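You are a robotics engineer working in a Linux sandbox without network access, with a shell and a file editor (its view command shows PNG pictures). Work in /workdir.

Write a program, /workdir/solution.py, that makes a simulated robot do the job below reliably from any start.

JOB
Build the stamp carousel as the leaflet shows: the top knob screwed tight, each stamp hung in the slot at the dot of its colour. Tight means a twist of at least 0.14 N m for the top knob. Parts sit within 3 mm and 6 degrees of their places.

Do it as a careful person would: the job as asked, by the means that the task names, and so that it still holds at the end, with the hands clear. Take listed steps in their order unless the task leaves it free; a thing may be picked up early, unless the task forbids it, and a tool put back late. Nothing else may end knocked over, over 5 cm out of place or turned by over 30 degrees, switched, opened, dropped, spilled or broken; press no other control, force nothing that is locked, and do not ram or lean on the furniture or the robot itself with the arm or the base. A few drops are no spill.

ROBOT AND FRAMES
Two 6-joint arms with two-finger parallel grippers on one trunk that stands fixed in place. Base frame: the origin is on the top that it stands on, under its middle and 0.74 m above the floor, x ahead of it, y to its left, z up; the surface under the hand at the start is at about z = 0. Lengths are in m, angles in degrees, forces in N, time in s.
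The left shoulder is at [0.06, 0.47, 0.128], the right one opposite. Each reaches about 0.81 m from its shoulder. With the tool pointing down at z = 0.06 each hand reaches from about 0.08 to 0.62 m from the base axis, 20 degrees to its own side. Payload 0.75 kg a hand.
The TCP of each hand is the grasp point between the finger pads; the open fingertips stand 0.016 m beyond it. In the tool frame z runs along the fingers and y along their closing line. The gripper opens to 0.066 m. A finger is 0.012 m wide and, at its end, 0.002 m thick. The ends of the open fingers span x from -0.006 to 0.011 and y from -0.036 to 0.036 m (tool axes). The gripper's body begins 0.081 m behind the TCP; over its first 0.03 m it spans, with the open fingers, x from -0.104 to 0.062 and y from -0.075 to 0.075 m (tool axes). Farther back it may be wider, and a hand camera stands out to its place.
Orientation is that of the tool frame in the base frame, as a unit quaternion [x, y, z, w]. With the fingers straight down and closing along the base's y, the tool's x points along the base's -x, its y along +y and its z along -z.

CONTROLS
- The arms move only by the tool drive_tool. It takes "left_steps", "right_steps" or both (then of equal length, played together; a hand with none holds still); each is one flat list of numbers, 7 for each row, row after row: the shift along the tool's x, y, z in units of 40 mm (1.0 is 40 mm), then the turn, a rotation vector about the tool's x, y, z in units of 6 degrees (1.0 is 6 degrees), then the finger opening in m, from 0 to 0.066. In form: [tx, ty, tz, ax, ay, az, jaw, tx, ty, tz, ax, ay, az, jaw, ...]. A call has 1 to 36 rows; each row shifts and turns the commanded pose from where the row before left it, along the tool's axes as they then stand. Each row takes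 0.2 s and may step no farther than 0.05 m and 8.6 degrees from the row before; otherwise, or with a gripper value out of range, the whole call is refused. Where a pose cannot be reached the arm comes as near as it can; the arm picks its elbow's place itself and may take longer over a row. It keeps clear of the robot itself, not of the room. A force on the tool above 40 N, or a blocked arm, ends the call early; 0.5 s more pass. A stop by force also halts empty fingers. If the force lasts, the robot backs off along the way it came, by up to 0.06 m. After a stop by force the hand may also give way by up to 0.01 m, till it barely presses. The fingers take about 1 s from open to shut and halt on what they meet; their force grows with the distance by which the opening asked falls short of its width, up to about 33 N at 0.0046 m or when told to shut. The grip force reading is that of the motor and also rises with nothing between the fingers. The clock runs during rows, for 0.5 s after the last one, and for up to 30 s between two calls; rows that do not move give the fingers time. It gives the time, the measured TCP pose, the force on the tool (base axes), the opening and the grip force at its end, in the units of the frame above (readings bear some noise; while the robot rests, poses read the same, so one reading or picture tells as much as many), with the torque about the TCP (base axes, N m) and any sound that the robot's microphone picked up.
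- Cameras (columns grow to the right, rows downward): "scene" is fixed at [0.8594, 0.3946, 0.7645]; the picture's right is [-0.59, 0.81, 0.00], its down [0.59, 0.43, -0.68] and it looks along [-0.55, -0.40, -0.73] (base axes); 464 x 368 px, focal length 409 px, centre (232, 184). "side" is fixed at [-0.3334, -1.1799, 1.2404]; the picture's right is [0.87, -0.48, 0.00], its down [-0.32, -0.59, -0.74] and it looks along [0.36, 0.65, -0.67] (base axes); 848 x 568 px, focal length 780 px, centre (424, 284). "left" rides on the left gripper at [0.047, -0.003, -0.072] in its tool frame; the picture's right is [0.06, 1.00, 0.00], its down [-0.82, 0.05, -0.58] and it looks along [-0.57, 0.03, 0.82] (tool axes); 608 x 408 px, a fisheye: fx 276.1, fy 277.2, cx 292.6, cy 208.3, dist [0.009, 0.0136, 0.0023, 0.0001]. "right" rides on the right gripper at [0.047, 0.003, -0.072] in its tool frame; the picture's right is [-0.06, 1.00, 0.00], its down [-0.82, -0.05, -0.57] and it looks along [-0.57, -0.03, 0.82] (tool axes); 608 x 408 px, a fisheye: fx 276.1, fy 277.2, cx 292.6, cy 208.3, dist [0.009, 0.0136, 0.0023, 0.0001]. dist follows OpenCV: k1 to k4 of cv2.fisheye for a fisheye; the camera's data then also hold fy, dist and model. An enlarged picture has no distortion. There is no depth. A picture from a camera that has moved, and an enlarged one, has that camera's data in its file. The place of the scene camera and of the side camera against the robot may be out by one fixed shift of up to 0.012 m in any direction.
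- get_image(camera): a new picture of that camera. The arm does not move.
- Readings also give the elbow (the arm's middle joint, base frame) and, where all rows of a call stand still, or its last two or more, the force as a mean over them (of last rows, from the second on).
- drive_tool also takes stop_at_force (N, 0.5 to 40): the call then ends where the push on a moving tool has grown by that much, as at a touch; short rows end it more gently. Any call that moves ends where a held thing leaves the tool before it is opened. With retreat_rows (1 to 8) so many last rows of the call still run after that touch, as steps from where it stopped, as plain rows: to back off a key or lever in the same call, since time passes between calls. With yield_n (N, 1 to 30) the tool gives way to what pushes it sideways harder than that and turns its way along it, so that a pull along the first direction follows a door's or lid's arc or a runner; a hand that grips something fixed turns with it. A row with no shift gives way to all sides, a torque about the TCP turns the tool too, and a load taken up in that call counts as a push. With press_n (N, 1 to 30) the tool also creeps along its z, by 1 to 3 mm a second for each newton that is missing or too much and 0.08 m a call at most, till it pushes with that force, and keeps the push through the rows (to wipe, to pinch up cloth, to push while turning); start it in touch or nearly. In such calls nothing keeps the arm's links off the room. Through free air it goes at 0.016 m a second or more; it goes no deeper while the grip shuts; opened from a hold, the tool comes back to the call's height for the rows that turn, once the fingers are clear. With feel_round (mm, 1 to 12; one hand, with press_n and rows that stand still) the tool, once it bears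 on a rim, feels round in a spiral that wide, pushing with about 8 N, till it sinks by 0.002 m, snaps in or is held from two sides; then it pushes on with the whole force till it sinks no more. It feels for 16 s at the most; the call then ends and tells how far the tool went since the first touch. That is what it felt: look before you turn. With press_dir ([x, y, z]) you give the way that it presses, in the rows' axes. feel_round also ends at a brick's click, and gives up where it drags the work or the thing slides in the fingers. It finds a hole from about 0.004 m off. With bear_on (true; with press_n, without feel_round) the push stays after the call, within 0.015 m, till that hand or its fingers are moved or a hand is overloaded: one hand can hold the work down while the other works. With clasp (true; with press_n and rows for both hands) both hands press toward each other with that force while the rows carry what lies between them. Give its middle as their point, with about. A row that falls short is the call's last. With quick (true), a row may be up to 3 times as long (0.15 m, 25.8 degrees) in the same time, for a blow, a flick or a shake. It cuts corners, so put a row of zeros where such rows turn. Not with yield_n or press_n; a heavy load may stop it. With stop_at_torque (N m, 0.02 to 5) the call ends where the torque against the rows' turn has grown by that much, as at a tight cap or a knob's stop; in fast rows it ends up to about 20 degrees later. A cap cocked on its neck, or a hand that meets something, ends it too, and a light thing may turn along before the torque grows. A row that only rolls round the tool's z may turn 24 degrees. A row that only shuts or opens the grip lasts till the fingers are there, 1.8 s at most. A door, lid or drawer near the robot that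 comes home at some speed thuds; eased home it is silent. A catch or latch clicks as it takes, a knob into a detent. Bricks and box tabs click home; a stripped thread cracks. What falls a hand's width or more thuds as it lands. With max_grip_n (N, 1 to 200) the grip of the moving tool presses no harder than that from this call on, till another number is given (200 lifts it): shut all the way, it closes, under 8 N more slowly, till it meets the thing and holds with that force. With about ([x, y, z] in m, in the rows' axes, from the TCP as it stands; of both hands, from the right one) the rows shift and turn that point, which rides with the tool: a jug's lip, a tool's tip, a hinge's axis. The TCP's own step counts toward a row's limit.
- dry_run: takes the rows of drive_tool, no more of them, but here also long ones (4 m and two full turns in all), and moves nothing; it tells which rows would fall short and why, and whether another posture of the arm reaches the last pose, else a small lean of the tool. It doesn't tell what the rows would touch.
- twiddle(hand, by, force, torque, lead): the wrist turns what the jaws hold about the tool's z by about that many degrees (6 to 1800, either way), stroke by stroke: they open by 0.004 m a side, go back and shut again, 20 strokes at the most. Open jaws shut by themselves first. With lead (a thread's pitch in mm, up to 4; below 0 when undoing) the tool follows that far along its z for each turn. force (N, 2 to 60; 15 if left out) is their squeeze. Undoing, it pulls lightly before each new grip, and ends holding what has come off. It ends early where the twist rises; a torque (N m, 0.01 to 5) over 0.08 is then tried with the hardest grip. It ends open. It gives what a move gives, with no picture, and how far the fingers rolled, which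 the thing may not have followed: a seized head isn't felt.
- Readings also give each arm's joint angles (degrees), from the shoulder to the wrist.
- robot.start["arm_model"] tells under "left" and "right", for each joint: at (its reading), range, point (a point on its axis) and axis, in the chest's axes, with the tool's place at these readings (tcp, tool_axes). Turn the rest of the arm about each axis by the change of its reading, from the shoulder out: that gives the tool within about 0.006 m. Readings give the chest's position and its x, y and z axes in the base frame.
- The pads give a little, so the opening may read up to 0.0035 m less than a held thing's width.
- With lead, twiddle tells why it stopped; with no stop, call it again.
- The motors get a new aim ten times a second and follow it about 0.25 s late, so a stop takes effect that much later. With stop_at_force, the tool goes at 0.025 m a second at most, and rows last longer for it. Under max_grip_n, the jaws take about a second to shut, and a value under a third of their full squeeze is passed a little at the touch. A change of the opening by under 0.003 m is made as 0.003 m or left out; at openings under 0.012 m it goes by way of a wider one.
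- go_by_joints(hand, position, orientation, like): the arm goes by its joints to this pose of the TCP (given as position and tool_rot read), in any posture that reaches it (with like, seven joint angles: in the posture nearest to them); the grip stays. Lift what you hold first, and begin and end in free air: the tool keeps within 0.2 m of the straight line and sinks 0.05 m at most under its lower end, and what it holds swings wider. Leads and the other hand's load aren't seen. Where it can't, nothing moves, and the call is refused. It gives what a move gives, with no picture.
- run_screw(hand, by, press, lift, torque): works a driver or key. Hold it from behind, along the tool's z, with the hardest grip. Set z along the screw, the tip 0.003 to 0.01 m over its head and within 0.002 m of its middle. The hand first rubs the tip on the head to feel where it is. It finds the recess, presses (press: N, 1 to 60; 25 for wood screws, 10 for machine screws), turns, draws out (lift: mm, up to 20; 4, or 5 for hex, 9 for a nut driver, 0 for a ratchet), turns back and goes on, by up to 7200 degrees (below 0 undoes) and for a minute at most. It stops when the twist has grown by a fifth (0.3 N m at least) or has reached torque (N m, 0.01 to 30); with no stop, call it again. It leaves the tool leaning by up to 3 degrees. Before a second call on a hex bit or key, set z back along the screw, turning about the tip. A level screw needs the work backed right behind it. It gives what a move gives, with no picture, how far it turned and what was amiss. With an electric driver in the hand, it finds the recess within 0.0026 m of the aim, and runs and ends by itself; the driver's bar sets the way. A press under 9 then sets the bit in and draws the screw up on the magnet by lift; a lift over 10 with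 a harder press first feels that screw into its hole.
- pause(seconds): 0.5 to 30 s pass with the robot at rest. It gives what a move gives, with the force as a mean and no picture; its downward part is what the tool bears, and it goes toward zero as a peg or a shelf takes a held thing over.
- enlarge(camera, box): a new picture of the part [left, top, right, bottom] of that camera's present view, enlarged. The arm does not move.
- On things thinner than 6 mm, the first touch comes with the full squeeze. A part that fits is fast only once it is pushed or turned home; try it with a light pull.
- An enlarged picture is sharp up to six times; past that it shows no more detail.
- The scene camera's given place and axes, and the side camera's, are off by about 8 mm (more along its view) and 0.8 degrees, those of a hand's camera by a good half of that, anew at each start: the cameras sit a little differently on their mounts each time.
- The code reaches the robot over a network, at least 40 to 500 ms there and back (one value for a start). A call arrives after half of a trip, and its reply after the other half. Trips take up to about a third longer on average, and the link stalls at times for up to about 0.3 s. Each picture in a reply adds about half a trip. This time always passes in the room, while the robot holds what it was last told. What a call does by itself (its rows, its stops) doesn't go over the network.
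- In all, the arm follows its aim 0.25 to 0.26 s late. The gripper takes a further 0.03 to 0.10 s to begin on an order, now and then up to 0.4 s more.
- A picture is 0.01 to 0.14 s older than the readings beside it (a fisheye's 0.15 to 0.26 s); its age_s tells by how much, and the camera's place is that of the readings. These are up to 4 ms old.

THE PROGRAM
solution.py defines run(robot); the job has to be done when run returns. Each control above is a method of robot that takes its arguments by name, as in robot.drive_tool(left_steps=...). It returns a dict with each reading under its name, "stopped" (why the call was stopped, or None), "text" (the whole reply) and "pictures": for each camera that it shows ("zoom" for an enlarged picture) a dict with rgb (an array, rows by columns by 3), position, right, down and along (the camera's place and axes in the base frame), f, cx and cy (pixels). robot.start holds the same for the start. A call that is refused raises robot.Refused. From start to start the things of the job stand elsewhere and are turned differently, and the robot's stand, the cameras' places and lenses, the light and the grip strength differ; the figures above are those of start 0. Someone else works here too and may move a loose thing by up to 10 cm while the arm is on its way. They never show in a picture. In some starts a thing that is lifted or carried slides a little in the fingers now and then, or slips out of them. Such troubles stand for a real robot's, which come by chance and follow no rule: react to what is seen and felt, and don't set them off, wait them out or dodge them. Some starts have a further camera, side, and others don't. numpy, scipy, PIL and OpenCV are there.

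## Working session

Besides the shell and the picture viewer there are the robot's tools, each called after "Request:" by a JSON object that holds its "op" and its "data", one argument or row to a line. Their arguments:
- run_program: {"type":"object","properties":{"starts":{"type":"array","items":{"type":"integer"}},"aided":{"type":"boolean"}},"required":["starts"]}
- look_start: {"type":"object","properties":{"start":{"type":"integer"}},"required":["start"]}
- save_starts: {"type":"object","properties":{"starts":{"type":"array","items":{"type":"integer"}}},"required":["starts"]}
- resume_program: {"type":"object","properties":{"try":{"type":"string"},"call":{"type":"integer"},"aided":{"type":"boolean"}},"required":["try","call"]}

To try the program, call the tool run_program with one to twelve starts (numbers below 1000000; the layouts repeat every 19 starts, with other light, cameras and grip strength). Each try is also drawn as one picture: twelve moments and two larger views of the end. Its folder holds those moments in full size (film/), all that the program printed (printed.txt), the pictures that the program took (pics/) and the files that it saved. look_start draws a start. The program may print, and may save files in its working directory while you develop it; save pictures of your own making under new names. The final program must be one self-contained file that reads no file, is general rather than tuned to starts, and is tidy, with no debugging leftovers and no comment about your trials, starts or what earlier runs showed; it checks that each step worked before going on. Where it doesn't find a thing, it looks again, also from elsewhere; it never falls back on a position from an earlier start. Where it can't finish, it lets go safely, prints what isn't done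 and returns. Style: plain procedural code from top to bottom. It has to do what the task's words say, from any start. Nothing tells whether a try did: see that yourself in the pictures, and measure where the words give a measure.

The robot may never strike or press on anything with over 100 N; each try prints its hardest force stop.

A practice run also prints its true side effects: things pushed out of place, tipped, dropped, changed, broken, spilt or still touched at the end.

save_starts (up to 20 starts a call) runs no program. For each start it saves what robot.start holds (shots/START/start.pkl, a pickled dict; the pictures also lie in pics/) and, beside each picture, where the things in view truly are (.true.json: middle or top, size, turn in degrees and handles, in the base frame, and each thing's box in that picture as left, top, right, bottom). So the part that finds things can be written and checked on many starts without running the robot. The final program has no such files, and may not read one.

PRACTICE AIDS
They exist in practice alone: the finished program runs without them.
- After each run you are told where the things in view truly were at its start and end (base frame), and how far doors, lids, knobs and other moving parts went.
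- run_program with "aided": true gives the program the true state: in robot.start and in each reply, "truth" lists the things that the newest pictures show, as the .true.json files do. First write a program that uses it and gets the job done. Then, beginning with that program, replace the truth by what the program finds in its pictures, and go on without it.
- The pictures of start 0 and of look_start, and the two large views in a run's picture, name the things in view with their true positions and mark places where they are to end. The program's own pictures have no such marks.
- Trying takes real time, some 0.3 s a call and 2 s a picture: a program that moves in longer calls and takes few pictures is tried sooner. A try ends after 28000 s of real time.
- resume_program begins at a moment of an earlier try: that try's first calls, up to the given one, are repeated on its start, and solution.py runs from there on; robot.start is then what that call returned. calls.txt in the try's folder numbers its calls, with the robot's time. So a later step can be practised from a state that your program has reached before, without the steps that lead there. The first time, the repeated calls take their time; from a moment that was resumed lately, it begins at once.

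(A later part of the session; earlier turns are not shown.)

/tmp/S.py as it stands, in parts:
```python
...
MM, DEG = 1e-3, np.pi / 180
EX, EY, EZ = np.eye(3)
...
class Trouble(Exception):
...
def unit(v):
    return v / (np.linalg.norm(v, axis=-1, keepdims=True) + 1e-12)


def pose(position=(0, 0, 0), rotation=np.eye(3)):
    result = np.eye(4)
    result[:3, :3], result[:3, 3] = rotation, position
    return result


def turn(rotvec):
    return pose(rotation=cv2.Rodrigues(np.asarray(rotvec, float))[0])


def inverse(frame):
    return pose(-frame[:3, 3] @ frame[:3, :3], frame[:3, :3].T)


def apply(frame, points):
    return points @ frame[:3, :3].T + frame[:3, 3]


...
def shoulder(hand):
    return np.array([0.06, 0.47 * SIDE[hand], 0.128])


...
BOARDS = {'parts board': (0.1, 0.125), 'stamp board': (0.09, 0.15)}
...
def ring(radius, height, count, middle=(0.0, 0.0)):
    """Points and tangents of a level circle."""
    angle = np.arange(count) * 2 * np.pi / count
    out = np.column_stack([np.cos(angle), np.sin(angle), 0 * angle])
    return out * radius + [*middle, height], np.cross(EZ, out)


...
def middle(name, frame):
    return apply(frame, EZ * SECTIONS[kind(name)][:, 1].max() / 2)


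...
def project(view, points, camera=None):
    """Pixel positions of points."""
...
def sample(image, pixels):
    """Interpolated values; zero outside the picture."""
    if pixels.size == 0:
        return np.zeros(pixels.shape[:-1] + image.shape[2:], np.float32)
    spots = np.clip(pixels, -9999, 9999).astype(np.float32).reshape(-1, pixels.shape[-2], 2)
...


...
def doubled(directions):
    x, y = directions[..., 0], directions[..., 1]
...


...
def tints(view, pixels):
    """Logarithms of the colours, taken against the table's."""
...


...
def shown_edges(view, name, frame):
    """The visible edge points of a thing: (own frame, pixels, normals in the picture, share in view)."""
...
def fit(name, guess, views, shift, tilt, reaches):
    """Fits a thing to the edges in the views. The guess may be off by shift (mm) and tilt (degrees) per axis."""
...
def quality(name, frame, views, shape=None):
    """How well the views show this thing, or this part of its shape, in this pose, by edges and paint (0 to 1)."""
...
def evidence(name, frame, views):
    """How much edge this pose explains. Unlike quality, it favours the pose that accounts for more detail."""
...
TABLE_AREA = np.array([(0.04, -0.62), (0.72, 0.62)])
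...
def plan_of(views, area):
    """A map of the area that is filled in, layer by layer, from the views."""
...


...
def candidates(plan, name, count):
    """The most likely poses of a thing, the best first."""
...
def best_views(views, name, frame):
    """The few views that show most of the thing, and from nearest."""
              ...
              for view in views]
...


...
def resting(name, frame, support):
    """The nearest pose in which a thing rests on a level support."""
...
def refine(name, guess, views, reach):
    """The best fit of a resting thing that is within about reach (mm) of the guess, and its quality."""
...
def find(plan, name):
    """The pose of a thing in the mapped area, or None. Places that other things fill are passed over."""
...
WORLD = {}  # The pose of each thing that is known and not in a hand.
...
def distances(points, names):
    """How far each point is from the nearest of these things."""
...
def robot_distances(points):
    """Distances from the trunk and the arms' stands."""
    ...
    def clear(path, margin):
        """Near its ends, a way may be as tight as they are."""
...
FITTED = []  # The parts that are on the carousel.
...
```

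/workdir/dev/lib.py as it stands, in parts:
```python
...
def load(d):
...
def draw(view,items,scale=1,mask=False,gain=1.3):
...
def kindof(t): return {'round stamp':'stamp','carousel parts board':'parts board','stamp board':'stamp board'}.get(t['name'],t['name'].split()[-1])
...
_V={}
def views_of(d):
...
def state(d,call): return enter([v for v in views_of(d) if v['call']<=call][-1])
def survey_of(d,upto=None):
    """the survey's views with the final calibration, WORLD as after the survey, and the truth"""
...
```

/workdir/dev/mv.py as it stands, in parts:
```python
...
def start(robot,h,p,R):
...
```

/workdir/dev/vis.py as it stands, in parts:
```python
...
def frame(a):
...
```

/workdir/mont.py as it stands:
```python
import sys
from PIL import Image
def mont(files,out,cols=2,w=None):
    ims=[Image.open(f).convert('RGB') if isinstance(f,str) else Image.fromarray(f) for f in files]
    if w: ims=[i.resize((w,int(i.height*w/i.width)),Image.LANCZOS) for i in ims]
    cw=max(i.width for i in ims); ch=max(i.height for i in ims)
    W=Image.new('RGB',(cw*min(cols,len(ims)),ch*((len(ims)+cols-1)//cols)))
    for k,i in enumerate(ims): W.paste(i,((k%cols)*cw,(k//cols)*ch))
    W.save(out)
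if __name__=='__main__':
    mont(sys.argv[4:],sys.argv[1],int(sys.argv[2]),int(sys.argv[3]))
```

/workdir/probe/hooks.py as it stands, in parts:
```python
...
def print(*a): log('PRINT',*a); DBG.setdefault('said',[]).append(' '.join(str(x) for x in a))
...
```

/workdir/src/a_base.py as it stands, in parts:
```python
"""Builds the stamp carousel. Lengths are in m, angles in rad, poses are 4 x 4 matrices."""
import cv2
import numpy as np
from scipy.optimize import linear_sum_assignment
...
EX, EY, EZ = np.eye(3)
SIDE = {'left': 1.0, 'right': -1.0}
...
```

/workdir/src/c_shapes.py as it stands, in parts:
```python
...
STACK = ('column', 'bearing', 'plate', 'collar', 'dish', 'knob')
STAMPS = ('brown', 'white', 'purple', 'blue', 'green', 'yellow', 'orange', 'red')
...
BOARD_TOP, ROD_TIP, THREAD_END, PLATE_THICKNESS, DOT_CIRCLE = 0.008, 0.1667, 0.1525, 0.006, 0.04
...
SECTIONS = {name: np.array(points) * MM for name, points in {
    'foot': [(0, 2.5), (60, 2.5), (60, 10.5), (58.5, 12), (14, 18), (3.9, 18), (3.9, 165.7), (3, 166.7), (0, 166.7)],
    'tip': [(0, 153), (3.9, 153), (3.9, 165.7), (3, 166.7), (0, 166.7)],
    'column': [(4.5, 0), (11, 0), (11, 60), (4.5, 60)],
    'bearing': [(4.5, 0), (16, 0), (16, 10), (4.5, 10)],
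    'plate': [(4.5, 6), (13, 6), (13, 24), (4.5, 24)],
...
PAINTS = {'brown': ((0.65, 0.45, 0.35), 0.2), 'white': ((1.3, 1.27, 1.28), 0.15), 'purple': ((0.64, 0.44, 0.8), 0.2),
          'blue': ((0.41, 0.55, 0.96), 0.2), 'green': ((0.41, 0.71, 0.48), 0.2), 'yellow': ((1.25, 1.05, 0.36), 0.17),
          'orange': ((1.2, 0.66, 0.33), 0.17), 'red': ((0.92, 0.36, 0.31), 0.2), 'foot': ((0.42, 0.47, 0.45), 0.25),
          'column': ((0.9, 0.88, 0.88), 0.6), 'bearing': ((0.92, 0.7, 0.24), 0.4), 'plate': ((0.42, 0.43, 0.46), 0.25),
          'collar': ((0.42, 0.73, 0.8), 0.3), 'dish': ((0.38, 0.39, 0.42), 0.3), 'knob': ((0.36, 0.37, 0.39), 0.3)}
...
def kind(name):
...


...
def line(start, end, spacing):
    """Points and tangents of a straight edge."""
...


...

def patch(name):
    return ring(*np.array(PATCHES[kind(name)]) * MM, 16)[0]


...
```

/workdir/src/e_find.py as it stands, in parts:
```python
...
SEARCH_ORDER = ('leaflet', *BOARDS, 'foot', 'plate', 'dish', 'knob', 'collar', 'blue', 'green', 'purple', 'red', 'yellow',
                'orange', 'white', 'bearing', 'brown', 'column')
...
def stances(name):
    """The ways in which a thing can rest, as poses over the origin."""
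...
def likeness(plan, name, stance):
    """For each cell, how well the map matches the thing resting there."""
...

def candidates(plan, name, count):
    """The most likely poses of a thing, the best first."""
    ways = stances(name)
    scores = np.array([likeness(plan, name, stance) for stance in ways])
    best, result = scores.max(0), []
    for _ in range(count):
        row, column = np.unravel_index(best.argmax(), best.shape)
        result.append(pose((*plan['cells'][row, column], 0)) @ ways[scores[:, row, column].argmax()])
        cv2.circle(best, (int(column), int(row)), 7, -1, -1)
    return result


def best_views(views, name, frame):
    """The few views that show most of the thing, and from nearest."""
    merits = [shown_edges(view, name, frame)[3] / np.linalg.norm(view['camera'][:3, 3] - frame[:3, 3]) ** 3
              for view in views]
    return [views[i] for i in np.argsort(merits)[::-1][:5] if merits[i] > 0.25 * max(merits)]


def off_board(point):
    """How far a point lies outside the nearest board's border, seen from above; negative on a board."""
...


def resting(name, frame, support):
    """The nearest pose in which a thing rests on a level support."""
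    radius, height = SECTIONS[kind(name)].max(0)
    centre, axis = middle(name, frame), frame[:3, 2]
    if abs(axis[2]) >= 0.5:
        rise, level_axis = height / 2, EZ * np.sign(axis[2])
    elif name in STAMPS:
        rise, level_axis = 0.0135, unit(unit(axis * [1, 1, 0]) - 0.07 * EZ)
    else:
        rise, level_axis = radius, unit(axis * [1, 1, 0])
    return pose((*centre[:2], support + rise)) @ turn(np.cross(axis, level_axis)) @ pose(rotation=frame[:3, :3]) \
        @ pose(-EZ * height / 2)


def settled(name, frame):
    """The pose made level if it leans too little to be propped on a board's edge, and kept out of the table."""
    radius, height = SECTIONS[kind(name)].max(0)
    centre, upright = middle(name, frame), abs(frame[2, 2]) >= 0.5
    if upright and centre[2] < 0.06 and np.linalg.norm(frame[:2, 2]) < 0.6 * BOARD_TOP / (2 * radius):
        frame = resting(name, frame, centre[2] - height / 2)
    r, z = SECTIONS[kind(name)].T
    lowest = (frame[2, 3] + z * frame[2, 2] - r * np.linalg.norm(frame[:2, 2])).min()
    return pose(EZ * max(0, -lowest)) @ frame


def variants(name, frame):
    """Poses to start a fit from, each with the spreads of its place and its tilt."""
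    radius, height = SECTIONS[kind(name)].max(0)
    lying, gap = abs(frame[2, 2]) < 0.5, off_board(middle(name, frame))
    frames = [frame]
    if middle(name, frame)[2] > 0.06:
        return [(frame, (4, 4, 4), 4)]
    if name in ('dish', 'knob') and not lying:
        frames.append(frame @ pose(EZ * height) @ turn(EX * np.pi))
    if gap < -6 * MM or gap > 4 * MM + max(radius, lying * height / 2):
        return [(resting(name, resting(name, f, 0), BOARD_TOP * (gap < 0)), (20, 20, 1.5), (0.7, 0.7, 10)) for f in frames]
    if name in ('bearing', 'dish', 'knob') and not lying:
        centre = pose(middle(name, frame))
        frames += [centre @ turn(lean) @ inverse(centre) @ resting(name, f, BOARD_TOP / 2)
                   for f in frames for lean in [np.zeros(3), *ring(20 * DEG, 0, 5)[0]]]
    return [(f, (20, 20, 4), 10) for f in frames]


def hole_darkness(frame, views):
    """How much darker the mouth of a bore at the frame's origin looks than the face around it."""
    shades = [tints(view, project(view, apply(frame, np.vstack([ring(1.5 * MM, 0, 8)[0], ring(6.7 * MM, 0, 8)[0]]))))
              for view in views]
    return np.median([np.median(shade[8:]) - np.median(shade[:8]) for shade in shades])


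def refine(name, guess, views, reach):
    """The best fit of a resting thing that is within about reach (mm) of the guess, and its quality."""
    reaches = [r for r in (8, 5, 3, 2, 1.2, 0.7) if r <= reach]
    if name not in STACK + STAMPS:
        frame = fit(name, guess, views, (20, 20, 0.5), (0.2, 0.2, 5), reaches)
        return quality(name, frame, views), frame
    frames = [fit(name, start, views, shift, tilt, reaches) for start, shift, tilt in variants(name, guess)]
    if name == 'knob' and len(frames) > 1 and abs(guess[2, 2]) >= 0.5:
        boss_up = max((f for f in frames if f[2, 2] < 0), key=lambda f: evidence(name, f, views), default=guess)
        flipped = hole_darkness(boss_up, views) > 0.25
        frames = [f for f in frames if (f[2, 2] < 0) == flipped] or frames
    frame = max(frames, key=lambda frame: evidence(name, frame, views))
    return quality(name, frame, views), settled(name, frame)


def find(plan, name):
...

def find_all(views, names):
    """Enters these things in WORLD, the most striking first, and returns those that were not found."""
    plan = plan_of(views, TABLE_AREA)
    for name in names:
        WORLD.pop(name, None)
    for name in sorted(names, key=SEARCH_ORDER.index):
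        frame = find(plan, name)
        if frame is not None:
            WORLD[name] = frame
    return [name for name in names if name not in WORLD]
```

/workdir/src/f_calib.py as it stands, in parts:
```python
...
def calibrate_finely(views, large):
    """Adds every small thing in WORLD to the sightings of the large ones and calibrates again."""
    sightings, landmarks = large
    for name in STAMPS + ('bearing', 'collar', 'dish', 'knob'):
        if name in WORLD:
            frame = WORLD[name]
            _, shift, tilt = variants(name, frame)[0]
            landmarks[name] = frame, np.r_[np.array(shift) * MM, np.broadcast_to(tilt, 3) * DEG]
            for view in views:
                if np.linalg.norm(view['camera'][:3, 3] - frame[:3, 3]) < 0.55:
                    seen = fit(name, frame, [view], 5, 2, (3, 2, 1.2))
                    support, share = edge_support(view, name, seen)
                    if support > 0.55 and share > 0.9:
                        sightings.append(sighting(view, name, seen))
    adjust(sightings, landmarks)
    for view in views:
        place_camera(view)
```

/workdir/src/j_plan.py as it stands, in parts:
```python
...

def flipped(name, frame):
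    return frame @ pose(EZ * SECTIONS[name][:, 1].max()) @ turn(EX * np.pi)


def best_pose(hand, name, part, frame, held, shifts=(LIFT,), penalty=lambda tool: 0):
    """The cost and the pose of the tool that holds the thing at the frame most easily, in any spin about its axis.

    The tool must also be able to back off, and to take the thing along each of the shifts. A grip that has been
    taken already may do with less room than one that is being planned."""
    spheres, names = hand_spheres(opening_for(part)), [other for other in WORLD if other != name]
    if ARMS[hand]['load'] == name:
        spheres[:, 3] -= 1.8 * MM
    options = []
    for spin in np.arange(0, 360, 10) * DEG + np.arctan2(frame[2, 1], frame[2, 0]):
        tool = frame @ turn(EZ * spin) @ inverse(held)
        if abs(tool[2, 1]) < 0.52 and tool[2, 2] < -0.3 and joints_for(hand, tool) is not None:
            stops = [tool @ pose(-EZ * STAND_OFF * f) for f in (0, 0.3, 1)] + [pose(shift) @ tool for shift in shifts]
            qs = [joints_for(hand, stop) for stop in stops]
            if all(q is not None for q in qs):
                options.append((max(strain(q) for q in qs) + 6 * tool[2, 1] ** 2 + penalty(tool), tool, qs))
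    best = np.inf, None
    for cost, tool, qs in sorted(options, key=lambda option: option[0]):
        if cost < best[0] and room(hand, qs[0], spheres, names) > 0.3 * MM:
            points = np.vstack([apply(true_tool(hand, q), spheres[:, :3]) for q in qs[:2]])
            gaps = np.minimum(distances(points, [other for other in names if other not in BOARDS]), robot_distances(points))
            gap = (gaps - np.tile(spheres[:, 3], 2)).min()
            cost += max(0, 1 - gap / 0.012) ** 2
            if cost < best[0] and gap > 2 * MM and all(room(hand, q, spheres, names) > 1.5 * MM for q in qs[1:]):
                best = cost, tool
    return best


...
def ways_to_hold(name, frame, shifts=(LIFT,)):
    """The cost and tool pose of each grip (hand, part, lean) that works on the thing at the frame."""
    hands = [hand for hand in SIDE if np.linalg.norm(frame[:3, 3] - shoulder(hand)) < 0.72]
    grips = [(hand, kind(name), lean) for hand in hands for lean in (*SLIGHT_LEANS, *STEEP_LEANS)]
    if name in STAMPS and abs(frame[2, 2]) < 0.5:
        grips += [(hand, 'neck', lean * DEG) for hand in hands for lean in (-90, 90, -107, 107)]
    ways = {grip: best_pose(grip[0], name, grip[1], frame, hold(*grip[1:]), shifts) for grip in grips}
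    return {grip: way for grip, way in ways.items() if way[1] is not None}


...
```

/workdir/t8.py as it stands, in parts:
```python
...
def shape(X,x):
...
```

View /tmp/a.png

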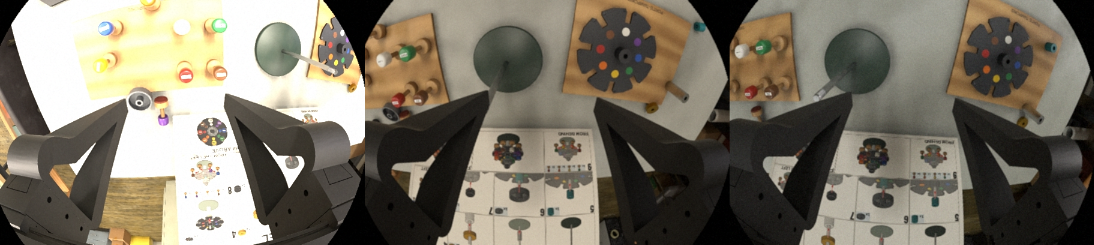

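Request:
{"op": "save_starts", "data": {
  "starts": [100,101,102,103,104,105,106,107,108,109,110,111,112,113,114,115,116,117,118,119]
}}

```text
shots/100: start.pkl, pics/000_scene.true.json, pics/000_right.true.json, pics/000_left.true.json, pics/000_side.true.json
shots/101: start.pkl, pics/000_scene.true.json, pics/000_right.true.json, pics/000_left.true.json, pics/000_side.true.json
shots/102: start.pkl, pics/000_scene.true.json, pics/000_right.true.json, pics/000_left.true.json, pics/000_side.true.json
shots/103: start.pkl, pics/000_scene.true.json, pics/000_right.true.json, pics/000_left.true.json, pics/000_side.true.json
shots/104: start.pkl, pics/000_scene.true.json, pics/000_right.true.json, pics/000_left.true.json, pics/000_side.true.json
shots/105: start.pkl, pics/000_scene.true.json, pics/000_right.true.json, pics/000_left.true.json, pics/000_side.true.json
shots/106: start.pkl, pics/000_scene.true.json, pics/000_right.true.json, pics/000_left.true.json, pics/000_side.true.json
shots/107: start.pkl, pics/000_scene.true.json, pics/000_right.true.json, pics/000_left.true.json, pics/000_side.true.json
shots/108: start.pkl, pics/000_scene.true.json, pics/000_right.true.json, pics/000_left.true.json, pics/000_side.true.json
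shots/109: start.pkl, pics/000_scene.true.json, pics/000_right.true.json, pics/000_left.true.json, pics/000_side.true.json
shots/110: start.pkl, pics/000_scene.true.json, pics/000_right.true.json, pics/000_left.true.json, pics/000_side.true.json
shots/111: start.pkl, pics/000_scene.true.json, pics/000_right.true.json, pics/000_left.true.json, pics/000_side.true.json
shots/112: start.pkl, pics/000_scene.true.json, pics/000_right.true.json, pics/000_left.true.json, pics/000_side.true.json
shots/113: start.pkl, pics/000_scene.true.json, pics/000_right.true.json, pics/000_left.true.json, pics/000_side.true.json
shots/114: start.pkl, pics/000_scene.true.json, pics/000_right.true.json, pics/000_left.true.json, pics/000_side.true.json
shots/115: start.pkl, pics/000_scene.true.json, pics/000_right.true.json, pics/000_left.true.json, pics/000_side.true.json
shots/116: start.pkl, pics/000_scene.true.json, pics/000_right.true.json, pics/000_left.true.json, pics/000_side.true.json
shots/117: start.pkl, pics/000_scene.true.json, pics/000_right.true.json, pics/000_left.true.json, pics/000_side.true.json
shots/118: start.pkl, pics/000_scene.true.json, pics/000_right.true.json, pics/000_left.true.json, pics/000_side.true.json
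shots/119: start.pkl, pics/000_scene.true.json, pics/000_right.true.json, pics/000_left.true.json, pics/000_side.true.json
```

```bash
cd /workdir && cat > t61.py <<'E'
from dev.lib import *
ims=[]
for k in range(100,120):
    s=pickle.load(open('shots/%d/start.pkl'%k,'rb'))
    for h in ('left','right'):
        im=s['pictures'][h]['rgb']; print(int(np.percentile(im[:200,150:450],80)),end=' '); ims.append(cv2.resize(im,(152,102),interpolation=cv2.INTER_AREA))
cv2.imwrite('/tmp/a.png',np.vstack([np.hstack(ims[i:i+8]) for i in range(0,40,8)])[...,::-1])
E
python t61.py
```

```text
135 146 139 149 161 164 171 162 141 161 146 163 168 126 144 133 139 144 144 151 147 155 142 135 108 140 162 134 125 139 149 142 162 164 181 157 149 143 112 130 
```

View /tmp/a.png

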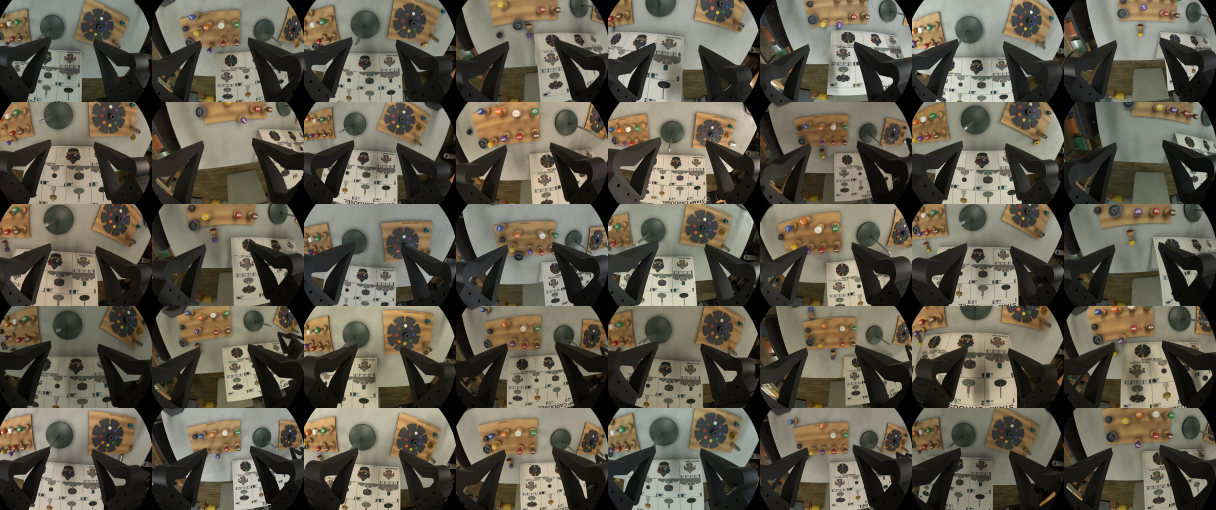

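```bash
cd /workdir && grep -v "slide\|TEXT" runs/033_start68/log.txt | cut -c1-170 | sed -n '3,32p'; echo; sed -n '/===== column/,/===== bearing/p' runs/033_start59/log.txt | grep -v "slide\|TEXT" | cut -c1-170 | tail -32; grep "carry\|review\|PRINT" runs/033_start57/log.txt | head -5
```

```text
40   refine foot q 0.80 [0.2 -0.0 0.1] [-0.1 0.1 -0.0]
42   refine foot q 0.82 [-0.2 -0.1 0.2] [-0.0 0.0 0.0]
48   jaw 0 [-8 -10 0] w7.7 g22
52   jaw 44 [-1 -3 -1] w43.7 g0
54   carousel [0.2 2.0 0.3] tilt[0.3 0.2] yaw -0.0 sup 0.83
54  carry column ('left', 'column') lean -42 from [385 405 14] [0.03 1.00 0.08] rest None
58   refine column q 0.23 [1.8 3.2 2.2] [2.0 -0.0 -0.5]
58 PRINT Trying again: the column is not where it was
74   carousel [0.4 0.1 0.6] tilt[-0.0 0.1] yaw -0.0 sup 0.81
74   noted column False None sup 0.00
74   review True missing []
74  carry column ('left', 'column') lean -42 from [385 405 16] [-0.01 0.99 0.13] rest None
77   refine column q 0.25 [1.8 4.1 3.9] [6.1 0.2 -1.1]
77 PRINT Trying again: the column is not where it was
95   carousel [-0.2 -0.0 0.2] tilt[-0.0 0.2] yaw 0.0 sup 0.00
95   noted column False None sup -0.10
95   review True missing []
95  carry column ('left', 'column') lean -42 from [402 407 16] [0.05 1.00 0.04] rest None
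98   refine column q 0.39 [-4.8 -5.8 -0.6] [-9.9 0.7 -5.9]
100   refine column q 0.38 [-2.1 -3.4 4.8] [-9.9 2.3 5.9]
101 STOPPED drive_tool stopped in row 4 (left hand): the force on the tool passed its limit at 49 N (the readings are from after the stop); the commanded pose is now the 
101 PRINT Trying again: the left hand met something on its way
119   carousel [0.1 0.2 0.4] tilt[0.0 0.1] yaw -0.0 sup 0.00
119   noted column False None sup -0.07
119   review True missing []
119  carry column ('left', 'column') lean -42 from [385 406 14] [0.02 1.00 0.07] rest None
122   refine column q 0.23 [2.1 2.5 0.5] [2.6 -0.0 -0.5]
122 PRINT Trying again: the column is not where it was
124 PRINT Not fitted: column, bearing, plate, collar, dish, knob, brown, white, purple, blue, green, yellow, orange, red
124 ===== end t=387 cpu=154 wall=1094

72   refine column q 0.51 [9.6 -2.1 -6.2] [-0.0 -0.9 -1.6]
72 PRINT Trying again: the column lies otherwise than it seemed
89   carousel [0.0 -0.2 -0.3] tilt[-0.0 -0.0] yaw -0.0 sup 0.00
89   noted column False None sup -0.13
89   review True missing []
89  carry column ('left', 'column') lean -55 from [454 349 11] [0.99 0.17 0.00] rest [335 85 30][0.00 0.00 1.00]
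91   refine column q 0.54 [-6.1 -1.1 6.9] [-2.4 14.0 -3.3]
91 PRINT Trying again: there is no free way for the left hand
107   carousel [-0.0 0.1 0.0] tilt[-0.1 -0.2] yaw -0.0 sup 0.00
107   noted column False None sup -0.10
107   review True missing []
107  carry column ('left', 'column') lean 55 from [451 349 16] [-0.99 -0.14 0.10] rest [485 385 30][0.00 0.00 1.00]
109   refine column q 0.76 [2.8 1.3 -5.4] [0.9 -5.9 0.6]
111   refine column q 0.50 [0.7 -0.2 0.2] [0.0 -0.1 -0.1]
114   jaw 0 [-3 2 3] w19.8 g32
116   load column [-0.5 1.9 0.1][0.0 -0.1 0.0] True sup 0.98
119   load column [0.2 0.1 -0.2][-0.0 0.1 -0.1] True sup 0.88
122   jaw 38 [0 -0 3] w37.6 g0
123  carry column ('left', 'column') lean -28 from [485 385 32] [-0.00 0.00 1.00] rest None
125   refine column q 0.77 [0.8 0.1 -1.5] [0.2 0.2 0.0]
127   refine column q 0.77 [-0.0 0.3 0.6] [0.0 0.0 0.0]
130   jaw 0 [-8 1 0] w19.8 g33
132   load column [0.0 0.2 -0.3][0.4 0.2 -0.9] True sup 0.90
136   rod [232.9 -33.7 168.0] moved [-0.6 0.5 1.3] sup 0.76
138   load column [0.0 0.1 -0.1][-0.0 -0.1 0.1] True sup 0.89
143   load column [-0.0 0.0 0.0][-0.0 0.0 0.0] True sup 0.90
145   load column [0.0 0.0 0.0][-0.0 0.0 0.0] True sup 0.86
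147   load column [0.3 0.0 -0.1][-0.0 0.3 0.0] True sup 0.63
148   jaw 38 [1 -2 2] w37.6 g0
150   carousel [0.3 -0.9 0.5] tilt[0.1 0.0] yaw -0.0 sup 0.63
151   noted column True [0.3 -0.1 0.9] sup 0.73
151 ===== bearing t=411 cpu=181 wall=1219
54   review False missing ['column']
70   review False missing ['column']
70 PRINT Trying again: the column cannot be found
84   review True missing []
97 PRINT Trying again: there is no way to take the column
```

```bash
cd /workdir && cat > t62.py <<'E'
from dev.lib import *
ims=[]
for run,c in (('68',58),('68',98),('68',100),('59',72),('59',91),('59',109)):
    v=state('033_start'+run,c); ims.append(cv2.resize(draw(v,[('column',WORLD['column'])]),(400,400),interpolation=cv2.INTER_AREA))
cv2.imwrite('/tmp/a.png',np.vstack([np.hstack(ims[:3]),np.hstack(ims[3:])])[...,::-1])
v=state('033_start57',97); print(middle('column',WORLD['column']),WORLD['column'][:3,2])
E
python t62.py; sed -n '/===== column/,/^72/p' runs/033_start59/log.txt | grep "carry\|PRINT"
```

```text
[ 0.11 -0.38  0.01] [-0.64  0.77 -0.  ]
51  carry column ('left', 'column') lean -55 from [453 354 14] [0.97 0.20 0.11] rest [365 55 30][0.00 0.00 1.00]
55 PRINT Trying again: there is no free way for the left hand
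70  carry column ('left', 'column') lean 55 from [450 353 20] [-0.98 -0.18 0.10] rest [485 385 30][0.00 0.00 1.00]
```

View /tmp/a.png

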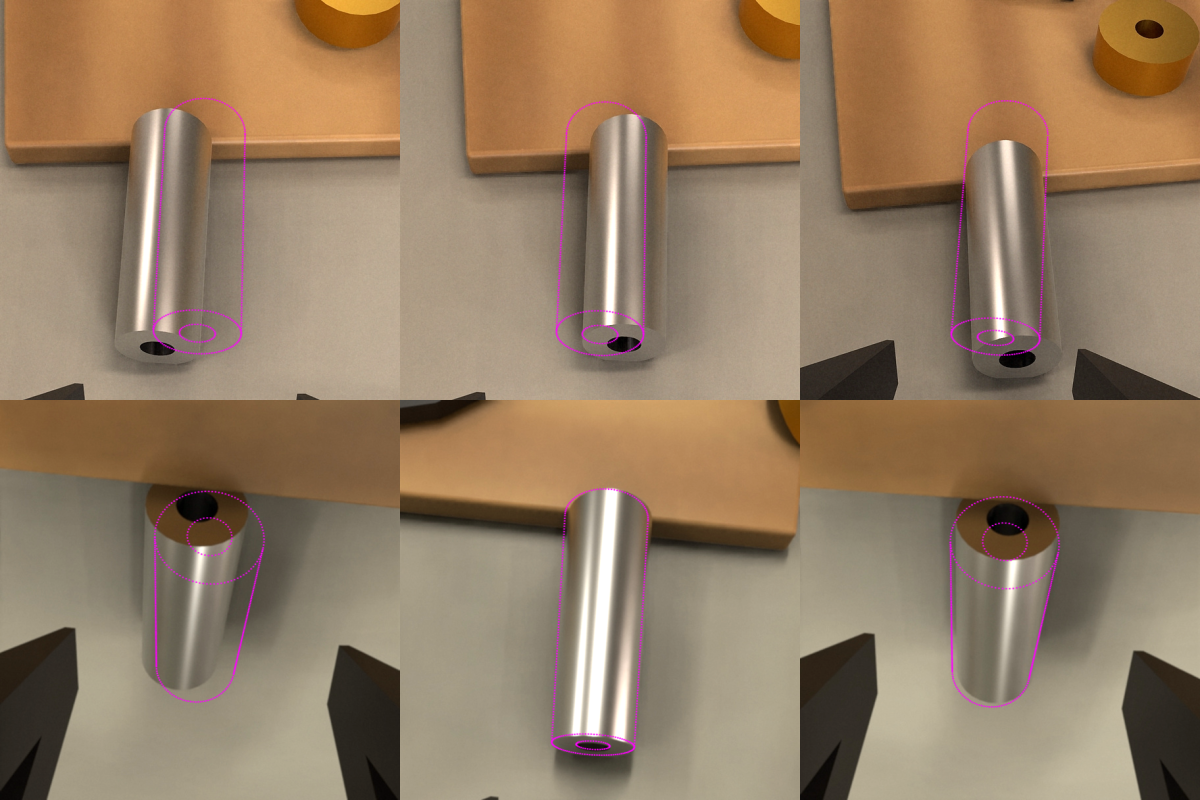

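```bash
cd /workdir && cat >> dev/lib.py <<'E'
def surveys(sel=None):
    for d in sorted(glob.glob('/workdir/runs/*/views0.pkl')):
        d=d.split('/')[-2]
        if views_of(d)[0]['call']<20 and (not sel or d.split('start')[1] in sel): yield (d,*survey_of(d))
        _V.clear()
E
cat > t63.py <<'E'
"""t63.py names [starts]: finds the names again in each survey and compares with the truth"""
from dev.lib import *
import S
names=sys.argv[1].split(','); sel=sys.argv[2].split(',') if len(sys.argv)>2 else None
for d,vs,T in surveys(sel):
    T={kindof(t):t for t in T}; off=np.r_[(WORLD['plate'][:2,3]-T['plate']['centre'][:2]),0]; plan=plan_of(vs,TABLE_AREA); out=[]; t0=time.time()
    for n in names:
        WORLD.pop(n,None)
        if len(sys.argv)>3:
            for g in [g for g in candidates(plan,n,12) if distances(middle(n,g)[None],[o for o in WORLD if o not in BOARDS]).min()>2*MM]:
                b=best_views(vs,n,g); q,f=refine(n,g,b,8); print('   ',(middle(n,g)-off-T[n]['centre'])/MM,g[:3,2],'->',(middle(n,f)-off-T[n]['centre'])/MM,'%.2f'%q,'ev %.0f'%evidence(n,f,b))
        f=find(plan,n)
        if f is None: out.append(n+' MISSING'); continue
        WORLD[n]=f; e=(middle(n,f)-off-T[n]['centre'])/MM; tilt=np.arccos(np.clip(f[2,2],-1,1))/DEG
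        out.append('%s%s [%.0f %.0f %.0f] %.0f/%d q%.2f'%('!!'*bool(np.abs(e).max()>3 or abs(tilt-T[n]['tilt'])>5),n[:6],*e,tilt,T[n]['tilt'],quality(n,f,best_views(vs,n,f))))
    print(d[9:],' | '.join(out),'%.0fs'%(time.time()-t0),flush=True)
E
python t63.py column 57,68,59 v; python t63.py collar 70 v
```

```text
    [ 246.64 -589.82  -25.  ] [1. 0. 0.] -> [ 243.23 -590.51  -26.94] 0.11 ev -27
    [-261.36  136.18  -25.  ] [0.1  0.99 0.  ] -> [-263.76  138.44  -26.93] 0.25 ev 14
    [-343.36 -693.82  -25.  ] [1. 0. 0.] -> [-343.95 -692.94  -26.99] 0.13 ev -23
57 column MISSING 7s
    [ 209.32 -543.03    3.  ] [1. 0. 0.] -> [ 212.77 -543.62    1.02] 0.12 ev -22
    [ 193.32 -543.03    3.  ] [1. 0. 0.] -> [ 193.24 -543.58    1.03] 0.12 ev -24
    [ 177.32 -543.03    3.  ] [1. 0. 0.] -> [ 178.04 -544.09    1.03] 0.07 ev -37
    [1.32 0.97 3.  ] [0.98 0.21 0.  ] -> [0.54 3.07 3.96] 0.50 ev 137
    [ 163.32 -541.03    3.  ] [1. 0. 0.] -> [ 164.79 -544.1     1.04] 0.09 ev -33
59 column MISSING 6s
    [-13.91   0.8    3.  ] [0.1  0.99 0.  ] -> [-10.83  -1.95   3.3 ] 0.49 ev 121
    [6.09 0.8  3.  ] [-0.1   0.99  0.  ] -> [ 6.58 -0.52  3.72] 0.47 ev 122
    [  66.09 -691.2     3.  ] [-0.1   0.99  0.  ] -> [  64.14 -693.17    3.48] 0.24 ev 19
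    [  66.09 -237.2     3.  ] [-0.1   0.99  0.  ] -> [  65.79 -237.15    2.62] 0.17 ev -15
    [-11.91  14.8    3.  ] [0.1  0.99 0.  ] -> [-9.66 11.74  2.07] 0.13 ev -28
    [-327.91 -765.2     3.  ] [1. 0. 0.] -> [-325.52 -762.68    1.  ] 0.04 ev -44
68 !!column [-11 -2 3] 86/90 q0.49 7s
    [-2.72  1.25 -6.  ] [1. 0. 0.] -> [-0.14 -0.01  0.24] 0.48 ev 100
    [ 201.28 -698.75   -6.  ] [-0.98  0.21  0.  ] -> [ 195.86 -698.58   -7.45] -0.01 ev -67
    [ 159.28 -714.75   -6.  ] [-0.1   0.99  0.  ] -> [ 161.18 -714.86   -7.73] -0.02 ev -68
70 !!collar [-0 -0 0] 90/0 q0.46 6s
```

```bash
cd /workdir && cat > t64.py <<'E'
from dev.lib import *
def dark(frame,views):
    num=den=0
    for view in views:
        eye=apply(inverse(frame),view['camera'][:3,3]); end=.06*(eye[2]>.03)
        w=max(0,unit(eye-EZ*end)[2]*np.sign(eye[2]-.03))**2
        sh=tints(view,project(view,apply(frame,np.vstack([ring(2*MM,end,8)[0],ring(7*MM,end,8)[0]]))))
        num+=w*(np.median(sh[8:])-np.mean(sh[:8])); den+=w
    return num/(den+.02)
def stripes(frame,views,offs):
    t=0
    for v in views:
        side=unit(np.cross(frame[:3,2],v['camera'][:3,3]-frame[:3,3])); P=apply(frame,np.outer(np.linspace(.008,.052,12),EZ))[:,None]+np.outer(offs,side)*MM
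        u=project(v,P); n=unit(project(v,P+1e-4*frame[:3,2])-u)[...,::-1]*[1,-1]
        t+=(sample(v['grain'],u)*doubled(n)).sum(-1).mean()
    return t/len(views)
def ends(frame,views):
    t=[]
    for v in views:
        p,u,n,_=shown_edges(v,'column',frame); k=(p[:,2]<1e-6)|(p[:,2]>.06-1e-6); t+=list((sample(v['grain'],u[k])*doubled(n[k])).sum(1))
    return np.mean(t)
def show(tag,g,b,c):
    R=[]
    g=resting('column',g,0); side=np.cross(EZ,g[:3,2]); m=pose(middle('column',g))
    for s in range(-12,13,3):
        for a in (-7,0,7):
            f=fit('column',pose(side*s*MM)@m@turn(EZ*a*DEG)@inverse(m)@g,b,(20,20,1),(.5,.5,10),(3,3,2,1.2,.7))
            R.append(((middle('column',f)-c)/MM,quality('column',f,b),ends(f,b),dark(f,b),stripes(f,b,[-18,-16,-14,14,16,18]),stripes(f,b,range(-10,11,2))))
    seen=[]; print(tag)
    for r in sorted(R,key=lambda r:-r[1]-r[2]):
        if all(np.abs(r[0]-s).max()>1.5 for s in seen) and len(seen)<4: seen.append(r[0]); print('   ',r[0].round(1),'q%.2f ends%.2f dark%.2f out%.2f in%.2f'%r[1:])
for s,calls in ((68,(58,100)),(59,(72,91))):
    vs,T=survey_of('033_start%d'%s); T={kindof(t):t for t in T}; c=np.r_[(WORLD['plate'][:2,3]-T['plate']['centre'][:2]),0]+T['column']['centre']
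    show(s,WORLD['column'],best_views(vs,'column',WORLD['column']),c)
    for k in calls:
        v=state('033_start%d'%s,k); show(k,WORLD['column'],[v],c)
E
python t64.py
```

```text
68
    [-0.8  0.3  1. ] q0.47 ends0.53 dark0.49 out0.34 in0.69
    [-7.2 -0.3  1.1] q0.49 ends0.50 dark0.15 out0.50 in0.56
    [-12.8  -1.1   0.9] q0.50 ends0.49 dark0.40 out0.59 in0.50
    [-5.7  0.   0.7] q0.47 ends0.51 dark0.30 out0.46 in0.58
58
    [-1.1  0.3  1.1] q0.74 ends0.67 dark1.21 out0.08 in0.54
    [-4.  -0.2  0.6] q0.31 ends0.32 dark-0.04 out0.12 in0.53
    [ 1.8 -0.7  0.5] q0.31 ends0.23 dark-0.06 out0.06 in0.56
    [-6.9 -1.2  0.8] q0.22 ends0.12 dark0.04 out0.19 in0.43
100
    [-0.8 -3.6  1.1] q0.42 ends0.12 dark-0.04 out0.10 in0.61
    [-5.6 -3.   0.9] q0.21 ends0.07 dark-0.02 out0.08 in0.48
    [ 6.1 -7.5  0.6] q0.22 ends0.03 dark-0.32 out0.16 in0.47
    [13.  -7.8  0.7] q0.14 ends0.06 dark0.00 out0.23 in0.19
59
    [-0.2  2.9  1.2] q0.45 ends0.47 dark0.14 out0.44 in0.56
    [0.9 0.8 0.5] q0.42 ends0.47 dark0.09 out0.37 in0.64
    [ 0.4 -4.8  0.6] q0.43 ends0.46 dark-0.10 out0.41 in0.54
    [0.4 4.6 1.7] q0.44 ends0.44 dark0.46 out0.52 in0.52
72
    [ 1.7 -0.8  1.2] q0.75 ends0.76 dark1.24 out0.04 in0.32
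    [1.6 1.9 0.6] q0.35 ends0.55 dark1.24 out0.13 in0.30
    [ 2.2 -6.2  0.9] q0.35 ends0.42 dark1.25 out0.14 in0.22
    [0.8 5.5 0.5] q0.27 ends0.37 dark1.27 out0.13 in0.19
91
    [ 1.7 -1.4  1.8] q0.61 ends0.76 dark0.82 out0.01 in0.73
    [ 0.7 -4.5  0.2] q0.36 ends0.31 dark0.14 out0.09 in0.65
    [-0.4 -0.3 -0.5] q0.37 ends0.29 dark0.08 out0.02 in0.72
    [-0.2  1.2  0.3] q0.33 ends0.29 dark0.11 out0.05 in0.66
```

```bash
cd /workdir && cat > /tmp/e.py <<'E'
from dev.ed import *
cut('e_find.py','def candidates','def best_views','''def free_cells(plan, name):
    """The cells in which a thing may be: a loose one is within reach, and not where another thing is."""
    points = np.dstack([plan['cells'], np.full(plan['cells'].shape[:2], 0.014)]).reshape(-1, 3)
    free = np.ones(len(points), bool)
    if name in STACK + STAMPS and name not in FITTED:
        free = np.min([np.linalg.norm((points - shoulder(hand))[:, :2], axis=1) for hand in SIDE], axis=0) < 0.64
        free &= robot_distances(points) > -0.01
        free[free] = distances(points[free], [other for other in WORLD if other != name and other not in BOARDS]) > 2 * MM
    return free.reshape(plan['cells'].shape[:2])


def candidates(plan, name, count):
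    """The most likely poses of a thing: so many standing, and as many lying if it can lie."""
    result, free = [], free_cells(plan, name)
    for lying in (False, True):
        ways = [stance for stance in stances(name) if is_lying(stance) == lying]
        if ways:
            scores = np.array([likeness(plan, name, stance) for stance in ways])
            best = scores.max(0) * free
            for _ in range(count):
                row, column = np.unravel_index(best.argmax(), best.shape)
                result.append(pose((*plan['cells'][row, column], 0)) @ ways[scores[:, row, column].argmax()])
                cv2.circle(best, (int(column), int(row)), 10, -1, -1)
    return result


''')
cut('e_find.py','def variants','def find_all','''def variants(name, frame):
    """Poses to start a fit from, each with the spreads of its place and its tilt: level ones, then propped ones."""
    radius, height = SECTIONS[kind(name)].max(0)
    centre = pose(middle(name, frame))
    if centre[2, 3] > 0.06:
        return [(frame, (4, 4, 4), (4, 4, 4))]
    gap = off_board(centre[:3, 3])
    frames = [frame] + [flipped(name, frame)] * (name in ('dish', 'knob') and not is_lying(frame))
    result = [(resting(name, resting(name, f, 0), BOARD_TOP * (gap < 5 * MM)), (20, 20, 1.5), (0.7, 0.7, 10)) for f in frames]
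    if -6 * MM < gap < 4 * MM + max(radius, is_lying(frame) * height / 2):
        if name in ('bearing', 'dish', 'knob') and not is_lying(frame):
            frames += [centre @ turn(lean) @ inverse(centre) @ resting(name, f, BOARD_TOP / 2)
                       for f in frames for lean in ring(20 * DEG, 0, 5)[0]]
        result += [(f, (20, 20, 4), (10, 10, 10)) for f in frames]
    return result


def bore_darkness(frame, views, length=0.0):
    """How much darker the mouth of a bore looks than the face around it, at whichever end each view sees."""
    total, weights = 0.0, 0.02
    for view in views:
        eye = apply(inverse(frame), view['camera'][:3, 3])
        end = length * (eye[2] > length / 2)
        shades = tints(view, project(view, apply(frame, np.vstack([ring(r, end, 8)[0] for r in (1.5 * MM, 6.7 * MM)]))))
        weight = unit(eye - EZ * end)[2] ** 2
        total, weights = total + weight * (np.median(shades[8:]) - np.median(shades[:8])), weights + weight
    return total / weights


def streaks(frame, views):
    """How much more the picture is streaked along the column within its outline than beside it."""
    total = 0.0
    for view in views:
        across = unit(np.cross(frame[:3, 2], view['camera'][:3, 3] - frame[:3, 3]))
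        points = apply(frame, line(EZ * 0.006, EZ * 0.054, 0.004)[0])[:, None] + np.outer(np.arange(-18, 19, 2) * MM, across)
        pixels = project(view, points)
        normals = unit(project(view, points + 1e-4 * frame[:3, 2]) - pixels)[..., ::-1] * [1, -1]
        strength = (sample(view['grain'], pixels) * doubled(normals)).sum(-1).mean(0)
        total += strength[4:-4].mean() - np.r_[strength[:3], strength[-3:]].mean()
    return total / max(len(views), 1)


def refine_column(guess, views):
    """The mirroring column has a faint outline and false edges, so its streaks and its dark bore count too."""
    def merit(frame):
        darkness = np.clip(bore_darkness(frame, views, 0.06), 0, 0.8)
        return quality('column', frame, views) + (0.5 * streaks(frame, views) + 0.1 * darkness - 0.1 if is_lying(frame)
                                                  else 0.5 * darkness - 0.15)

    centre, side = pose(middle('column', guess)), np.cross(EZ, guess[:3, 2])
    frames = [fit('column', start, views, shift, tilt, reaches) for start, shift, tilt in variants('column', guess)
              for reaches in ((8, 5, 3, 2, 1.2, 0.7), (3, 2, 1.2, 0.7))]
    if is_lying(guess) and max(quality('column', frame, views) for frame in frames) > 0.18:
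        for aside, angle in product(np.arange(-12, 13, 3) * MM, np.array([-7, 0, 7]) * DEG):
            start, shift, tilt = variants('column', pose(side * aside) @ centre @ turn(EZ * angle) @ inverse(centre) @ guess)[0]
            frames.append(fit('column', start, views, shift, tilt, (3, 3, 2, 1.2, 0.7)))
    frame = max(frames, key=lambda frame: merit(frame) - 0.1 * (0.05 < abs(frame[2, 2]) < 0.995))
    return merit(frame), settled('column', frame)


def refine(name, guess, views, reach):
    """The quality and the pose of the best fit of a resting thing that is within about reach (mm) of the guess."""
    reaches = [r for r in (8, 5, 3, 2, 1.2, 0.7) if r <= reach]
    if name == 'column':
        return refine_column(guess, views)
    if name not in STACK + STAMPS:
        frame = fit(name, guess, views, (20, 20, 0.5), (0.2, 0.2, 5), reaches)
        return quality(name, frame, views), frame
    fits = [(fit(name, start, views, shift, tilt, reaches), 1 if tilt[0] < 1 else 0.9)
            for start, shift, tilt in variants(name, guess)]
    frames = [frame for frame, _ in sorted(fits, key=lambda pair: -pair[1] * evidence(name, pair[0], views))]
    if name == 'knob' and any(frame[2, 2] < -0.5 for frame in frames):
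        boss_up = bore_darkness(next(frame for frame in frames if frame[2, 2] < -0.5), views) > 0.25
        frames.sort(key=lambda frame: (frame[2, 2] < 0) != boss_up)
    return quality(name, frames[0], views), settled(name, frames[0])


def find(plan, name):
    """The pose of a thing in the mapped area, or None."""
    fits = [refine(name, guess, best_views(plan['views'], name, guess), 8)
            for guess in candidates(plan, name, 2 if name in PAINTS and name != 'column' else 5)]
    merit, frame = max(fits, key=lambda pair: pair[0])
    return frame if merit > 0.3 else None


''')
cut('j_plan.py','def flipped','def best_pose','')
sub('c_shapes.py','def patch(name)','''def flipped(name, frame):
    return frame @ pose(EZ * SECTIONS[kind(name)][:, 1].max()) @ turn(EX * np.pi)


def is_lying(frame):
    return bool(abs(frame[2, 2]) < 0.5)


def patch(name)''')
sub('a_base.py','import cv2\n','from itertools import product\n\nimport cv2\n')
sub('f_calib.py','variants(name, frame)[0]','variants(name, frame)[-1]')
sub('f_calib.py','np.broadcast_to(tilt, 3)','np.array(tilt)')
sub('j_plan.py','abs(frame[2, 2]) < 0.5','is_lying(frame)')
sub('e_find.py','''    centre, upright = middle(name, frame), abs(frame[2, 2]) >= 0.5
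    if upright and''','''    centre = middle(name, frame)
    if not is_lying(frame) and''')
sub('e_find.py','if abs(axis[2]) >= 0.5:','if not is_lying(frame):')
E
PYTHONPATH=. python /tmp/e.py; export OMP_NUM_THREADS=1; (python t63.py dish,knob,collar,bearing,column 36,37,38,44,50,53,57 > /tmp/k0.txt 2>&1 &); python t63.py dish,knob,collar,bearing,column 58,59,63,66,67,68,70; sleep 15; cat /tmp/k0.txt
```

```text
58 dish [2 -0 -0] 0/0 q0.83 | knob [2 -1 -1] 0/0 q0.91 | collar [-2 -0 0] 0/0 q0.87 | bearin [-2 -0 0] 0/0 q0.80 | column [-2 -0 0] 0/0 q0.74 22s
59 dish [-3 -1 0] 19/18 q0.73 | !!knob [-3 -0 -1] 0/0 q0.93 | collar [1 1 -0] 0/0 q0.85 | bearin [1 1 1] 29/28 q0.77 | column [0 2 1] 90/90 q0.44 20s
63 !!dish [5 0 -4] 0/13 q0.64 | !!knob [4 1 -0] 180/180 q0.65 | collar [-1 -1 1] 90/90 q0.64 | bearin [-1 1 1] 23/21 q0.81 | column [-1 0 0] 0/0 q0.56 22s
66 dish [2 -1 2] 20/18 q0.68 | knob [2 -0 -1] 0/0 q0.80 | collar [0 -0 0] 0/0 q0.87 | bearin [-0 0 0] 0/0 q0.79 | column [-0 0 0] 0/0 q0.72 19s
67 dish [2 0 -1] 0/0 q0.83 | knob [2 -0 -0] 180/180 q0.67 | collar [-1 -0 0] 0/0 q0.84 | bearin [-1 1 0] 0/0 q0.88 | column [-1 1 1] 0/0 q0.65 19s
68 !!dish [5 -0 -1] 0/0 q0.84 | !!knob [4 -1 -1] 0/0 q0.88 | collar [-0 -0 0] 0/0 q0.87 | bearin [-0 0 1] 0/0 q0.90 | column [-1 0 1] 90/90 q0.47 20s
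70 dish [1 -1 0] 0/0 q0.72 | knob [1 -1 0] 0/0 q0.88 | collar [-0 -0 1] 0/0 q0.81 | bearin [-1 1 -0] 18/18 q0.86 | column [-0 -0 1] 0/0 q0.73 19s
36 dish [-2 -1 2] 18/15 q0.66 | knob [-2 0 -1] 0/0 q0.84 | collar [-1 -0 1] 0/0 q0.85 | bearin [-1 -0 1] 0/0 q0.69 | column [-1 -1 0] 0/0 q0.74 23s
37 dish [0 -1 -0] 13/13 q0.78 | knob [-0 -0 -0] 0/0 q0.94 | collar [1 0 0] 0/0 q0.87 | !!bearin [2 1 -5] 0/21 q0.65 | column [0 -1 0] 0/0 q0.72 23s
38 dish [-1 -1 -1] 0/0 q0.81 | knob [-1 -1 -1] 0/0 q0.88 | collar [1 1 0] 0/0 q0.88 | bearin [1 0 0] 0/0 q0.65 | column [1 -0 0] 0/0 q0.57 20s
44 !!dish [3 -0 -0] 13/13 q0.75 | !!knob [4 -0 -0] 180/180 q0.69 | collar [-1 -1 1] 90/90 q0.67 | bearin [-1 0 1] 22/21 q0.85 | column [-0 1 -0] 0/0 q0.58 21s
50 !!dish [-5 -2 0] 14/13 q0.72 | !!knob [-5 -1 -1] 0/0 q0.80 | collar [1 0 0] 0/0 q0.89 | !!bearin [1 -1 -4] 0/20 q0.82 | column [0 -1 0] 0/0 q0.75 23s
53 !!dish [3 0 -1] 0/0 q0.80 | knob [3 -1 -1] 0/0 q0.85 | collar [-1 -1 0] 0/0 q0.87 | bearin [-1 0 1] 0/0 q0.91 | column [-1 1 1] 0/0 q0.67 18s
57 dish [-1 -1 -1] 0/0 q0.81 | knob [-1 -1 -1] 0/0 q0.89 | collar [1 1 0] 0/0 q0.87 | bearin [1 0 0] 0/0 q0.61 | column [1 -0 -0] 0/0 q0.47 18s
```

```bash
cd /workdir && cat > /tmp/e.py <<'E'
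from dev.ed import *
sub('e_find.py','1 if tilt[0] < 1 else 0.9)','0.9 if tilt[0] > 1 and is_lying(guess) else 1)')
E
PYTHONPATH=. python /tmp/e.py; python - <<'E'
s=open('t63.py').read()
s=s.replace("T={kindof(t):t for t in T}; off=np.r_[(WORLD['plate'][:2,3]-T['plate']['centre'][:2]),0];","ST=[t for t in T if kindof(t)=='stamp']; T={kindof(t):t for t in T}; o1,o2=(np.r_[(middle(n,WORLD[n])-T[n]['centre'])[:2],0] for n in ('plate','knob')); offs=lambda y:o1+(o2-o1)*(y-T['plate']['centre'][1])/(T['knob']['centre'][1]-T['plate']['centre'][1]); off=o1;")
s=s.replace("WORLD[n]=f; e=","WORLD[n]=f; off=offs(f[1,3]); T.setdefault(n,min(ST,key=lambda t:np.linalg.norm(t['centre']-middle(n,f)))); e=")
s=s.replace("names=sys.argv[1].split(',')","names=SEARCH_ORDER[5:] if sys.argv[1]=='all' else sys.argv[1].split(',')")
s=s.replace("    for n in names:\n        WORLD.pop(n,None)\n","    [WORLD.pop(n,None) for n in names]\n    for n in names:\n")
s=s.replace("' | '.join(out)","' | '.join(o for o in out if '!!' in o or 'MISS' in o or float(o[-4:])<.5)")
open('t63.py','w').write(s)
E
export OMP_NUM_THREADS=1; (python t63.py all 36,37,38,44,50,53,57 > /tmp/k0.txt 2>&1 &); python t63.py all 58,59,63,66,67,68,70; sleep 15; cat /tmp/k0.txt
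```

```text
58  66s
59 brown [0 -0 0] 0/0 q0.48 | column [-0 2 1] 90/90 q0.44 66s
63 brown MISSING 66s
66 !!bearin [1 0 3] 13/0 q0.83 53s
67 brown [1 1 0] 0/0 q0.40 42s
68 column [0 0 1] 90/90 q0.47 47s
70  51s
36  67s
37  69s
38  64s
44  54s
50  45s
53  49s
57 column [1 -0 -0] 0/0 q0.47 59s
```

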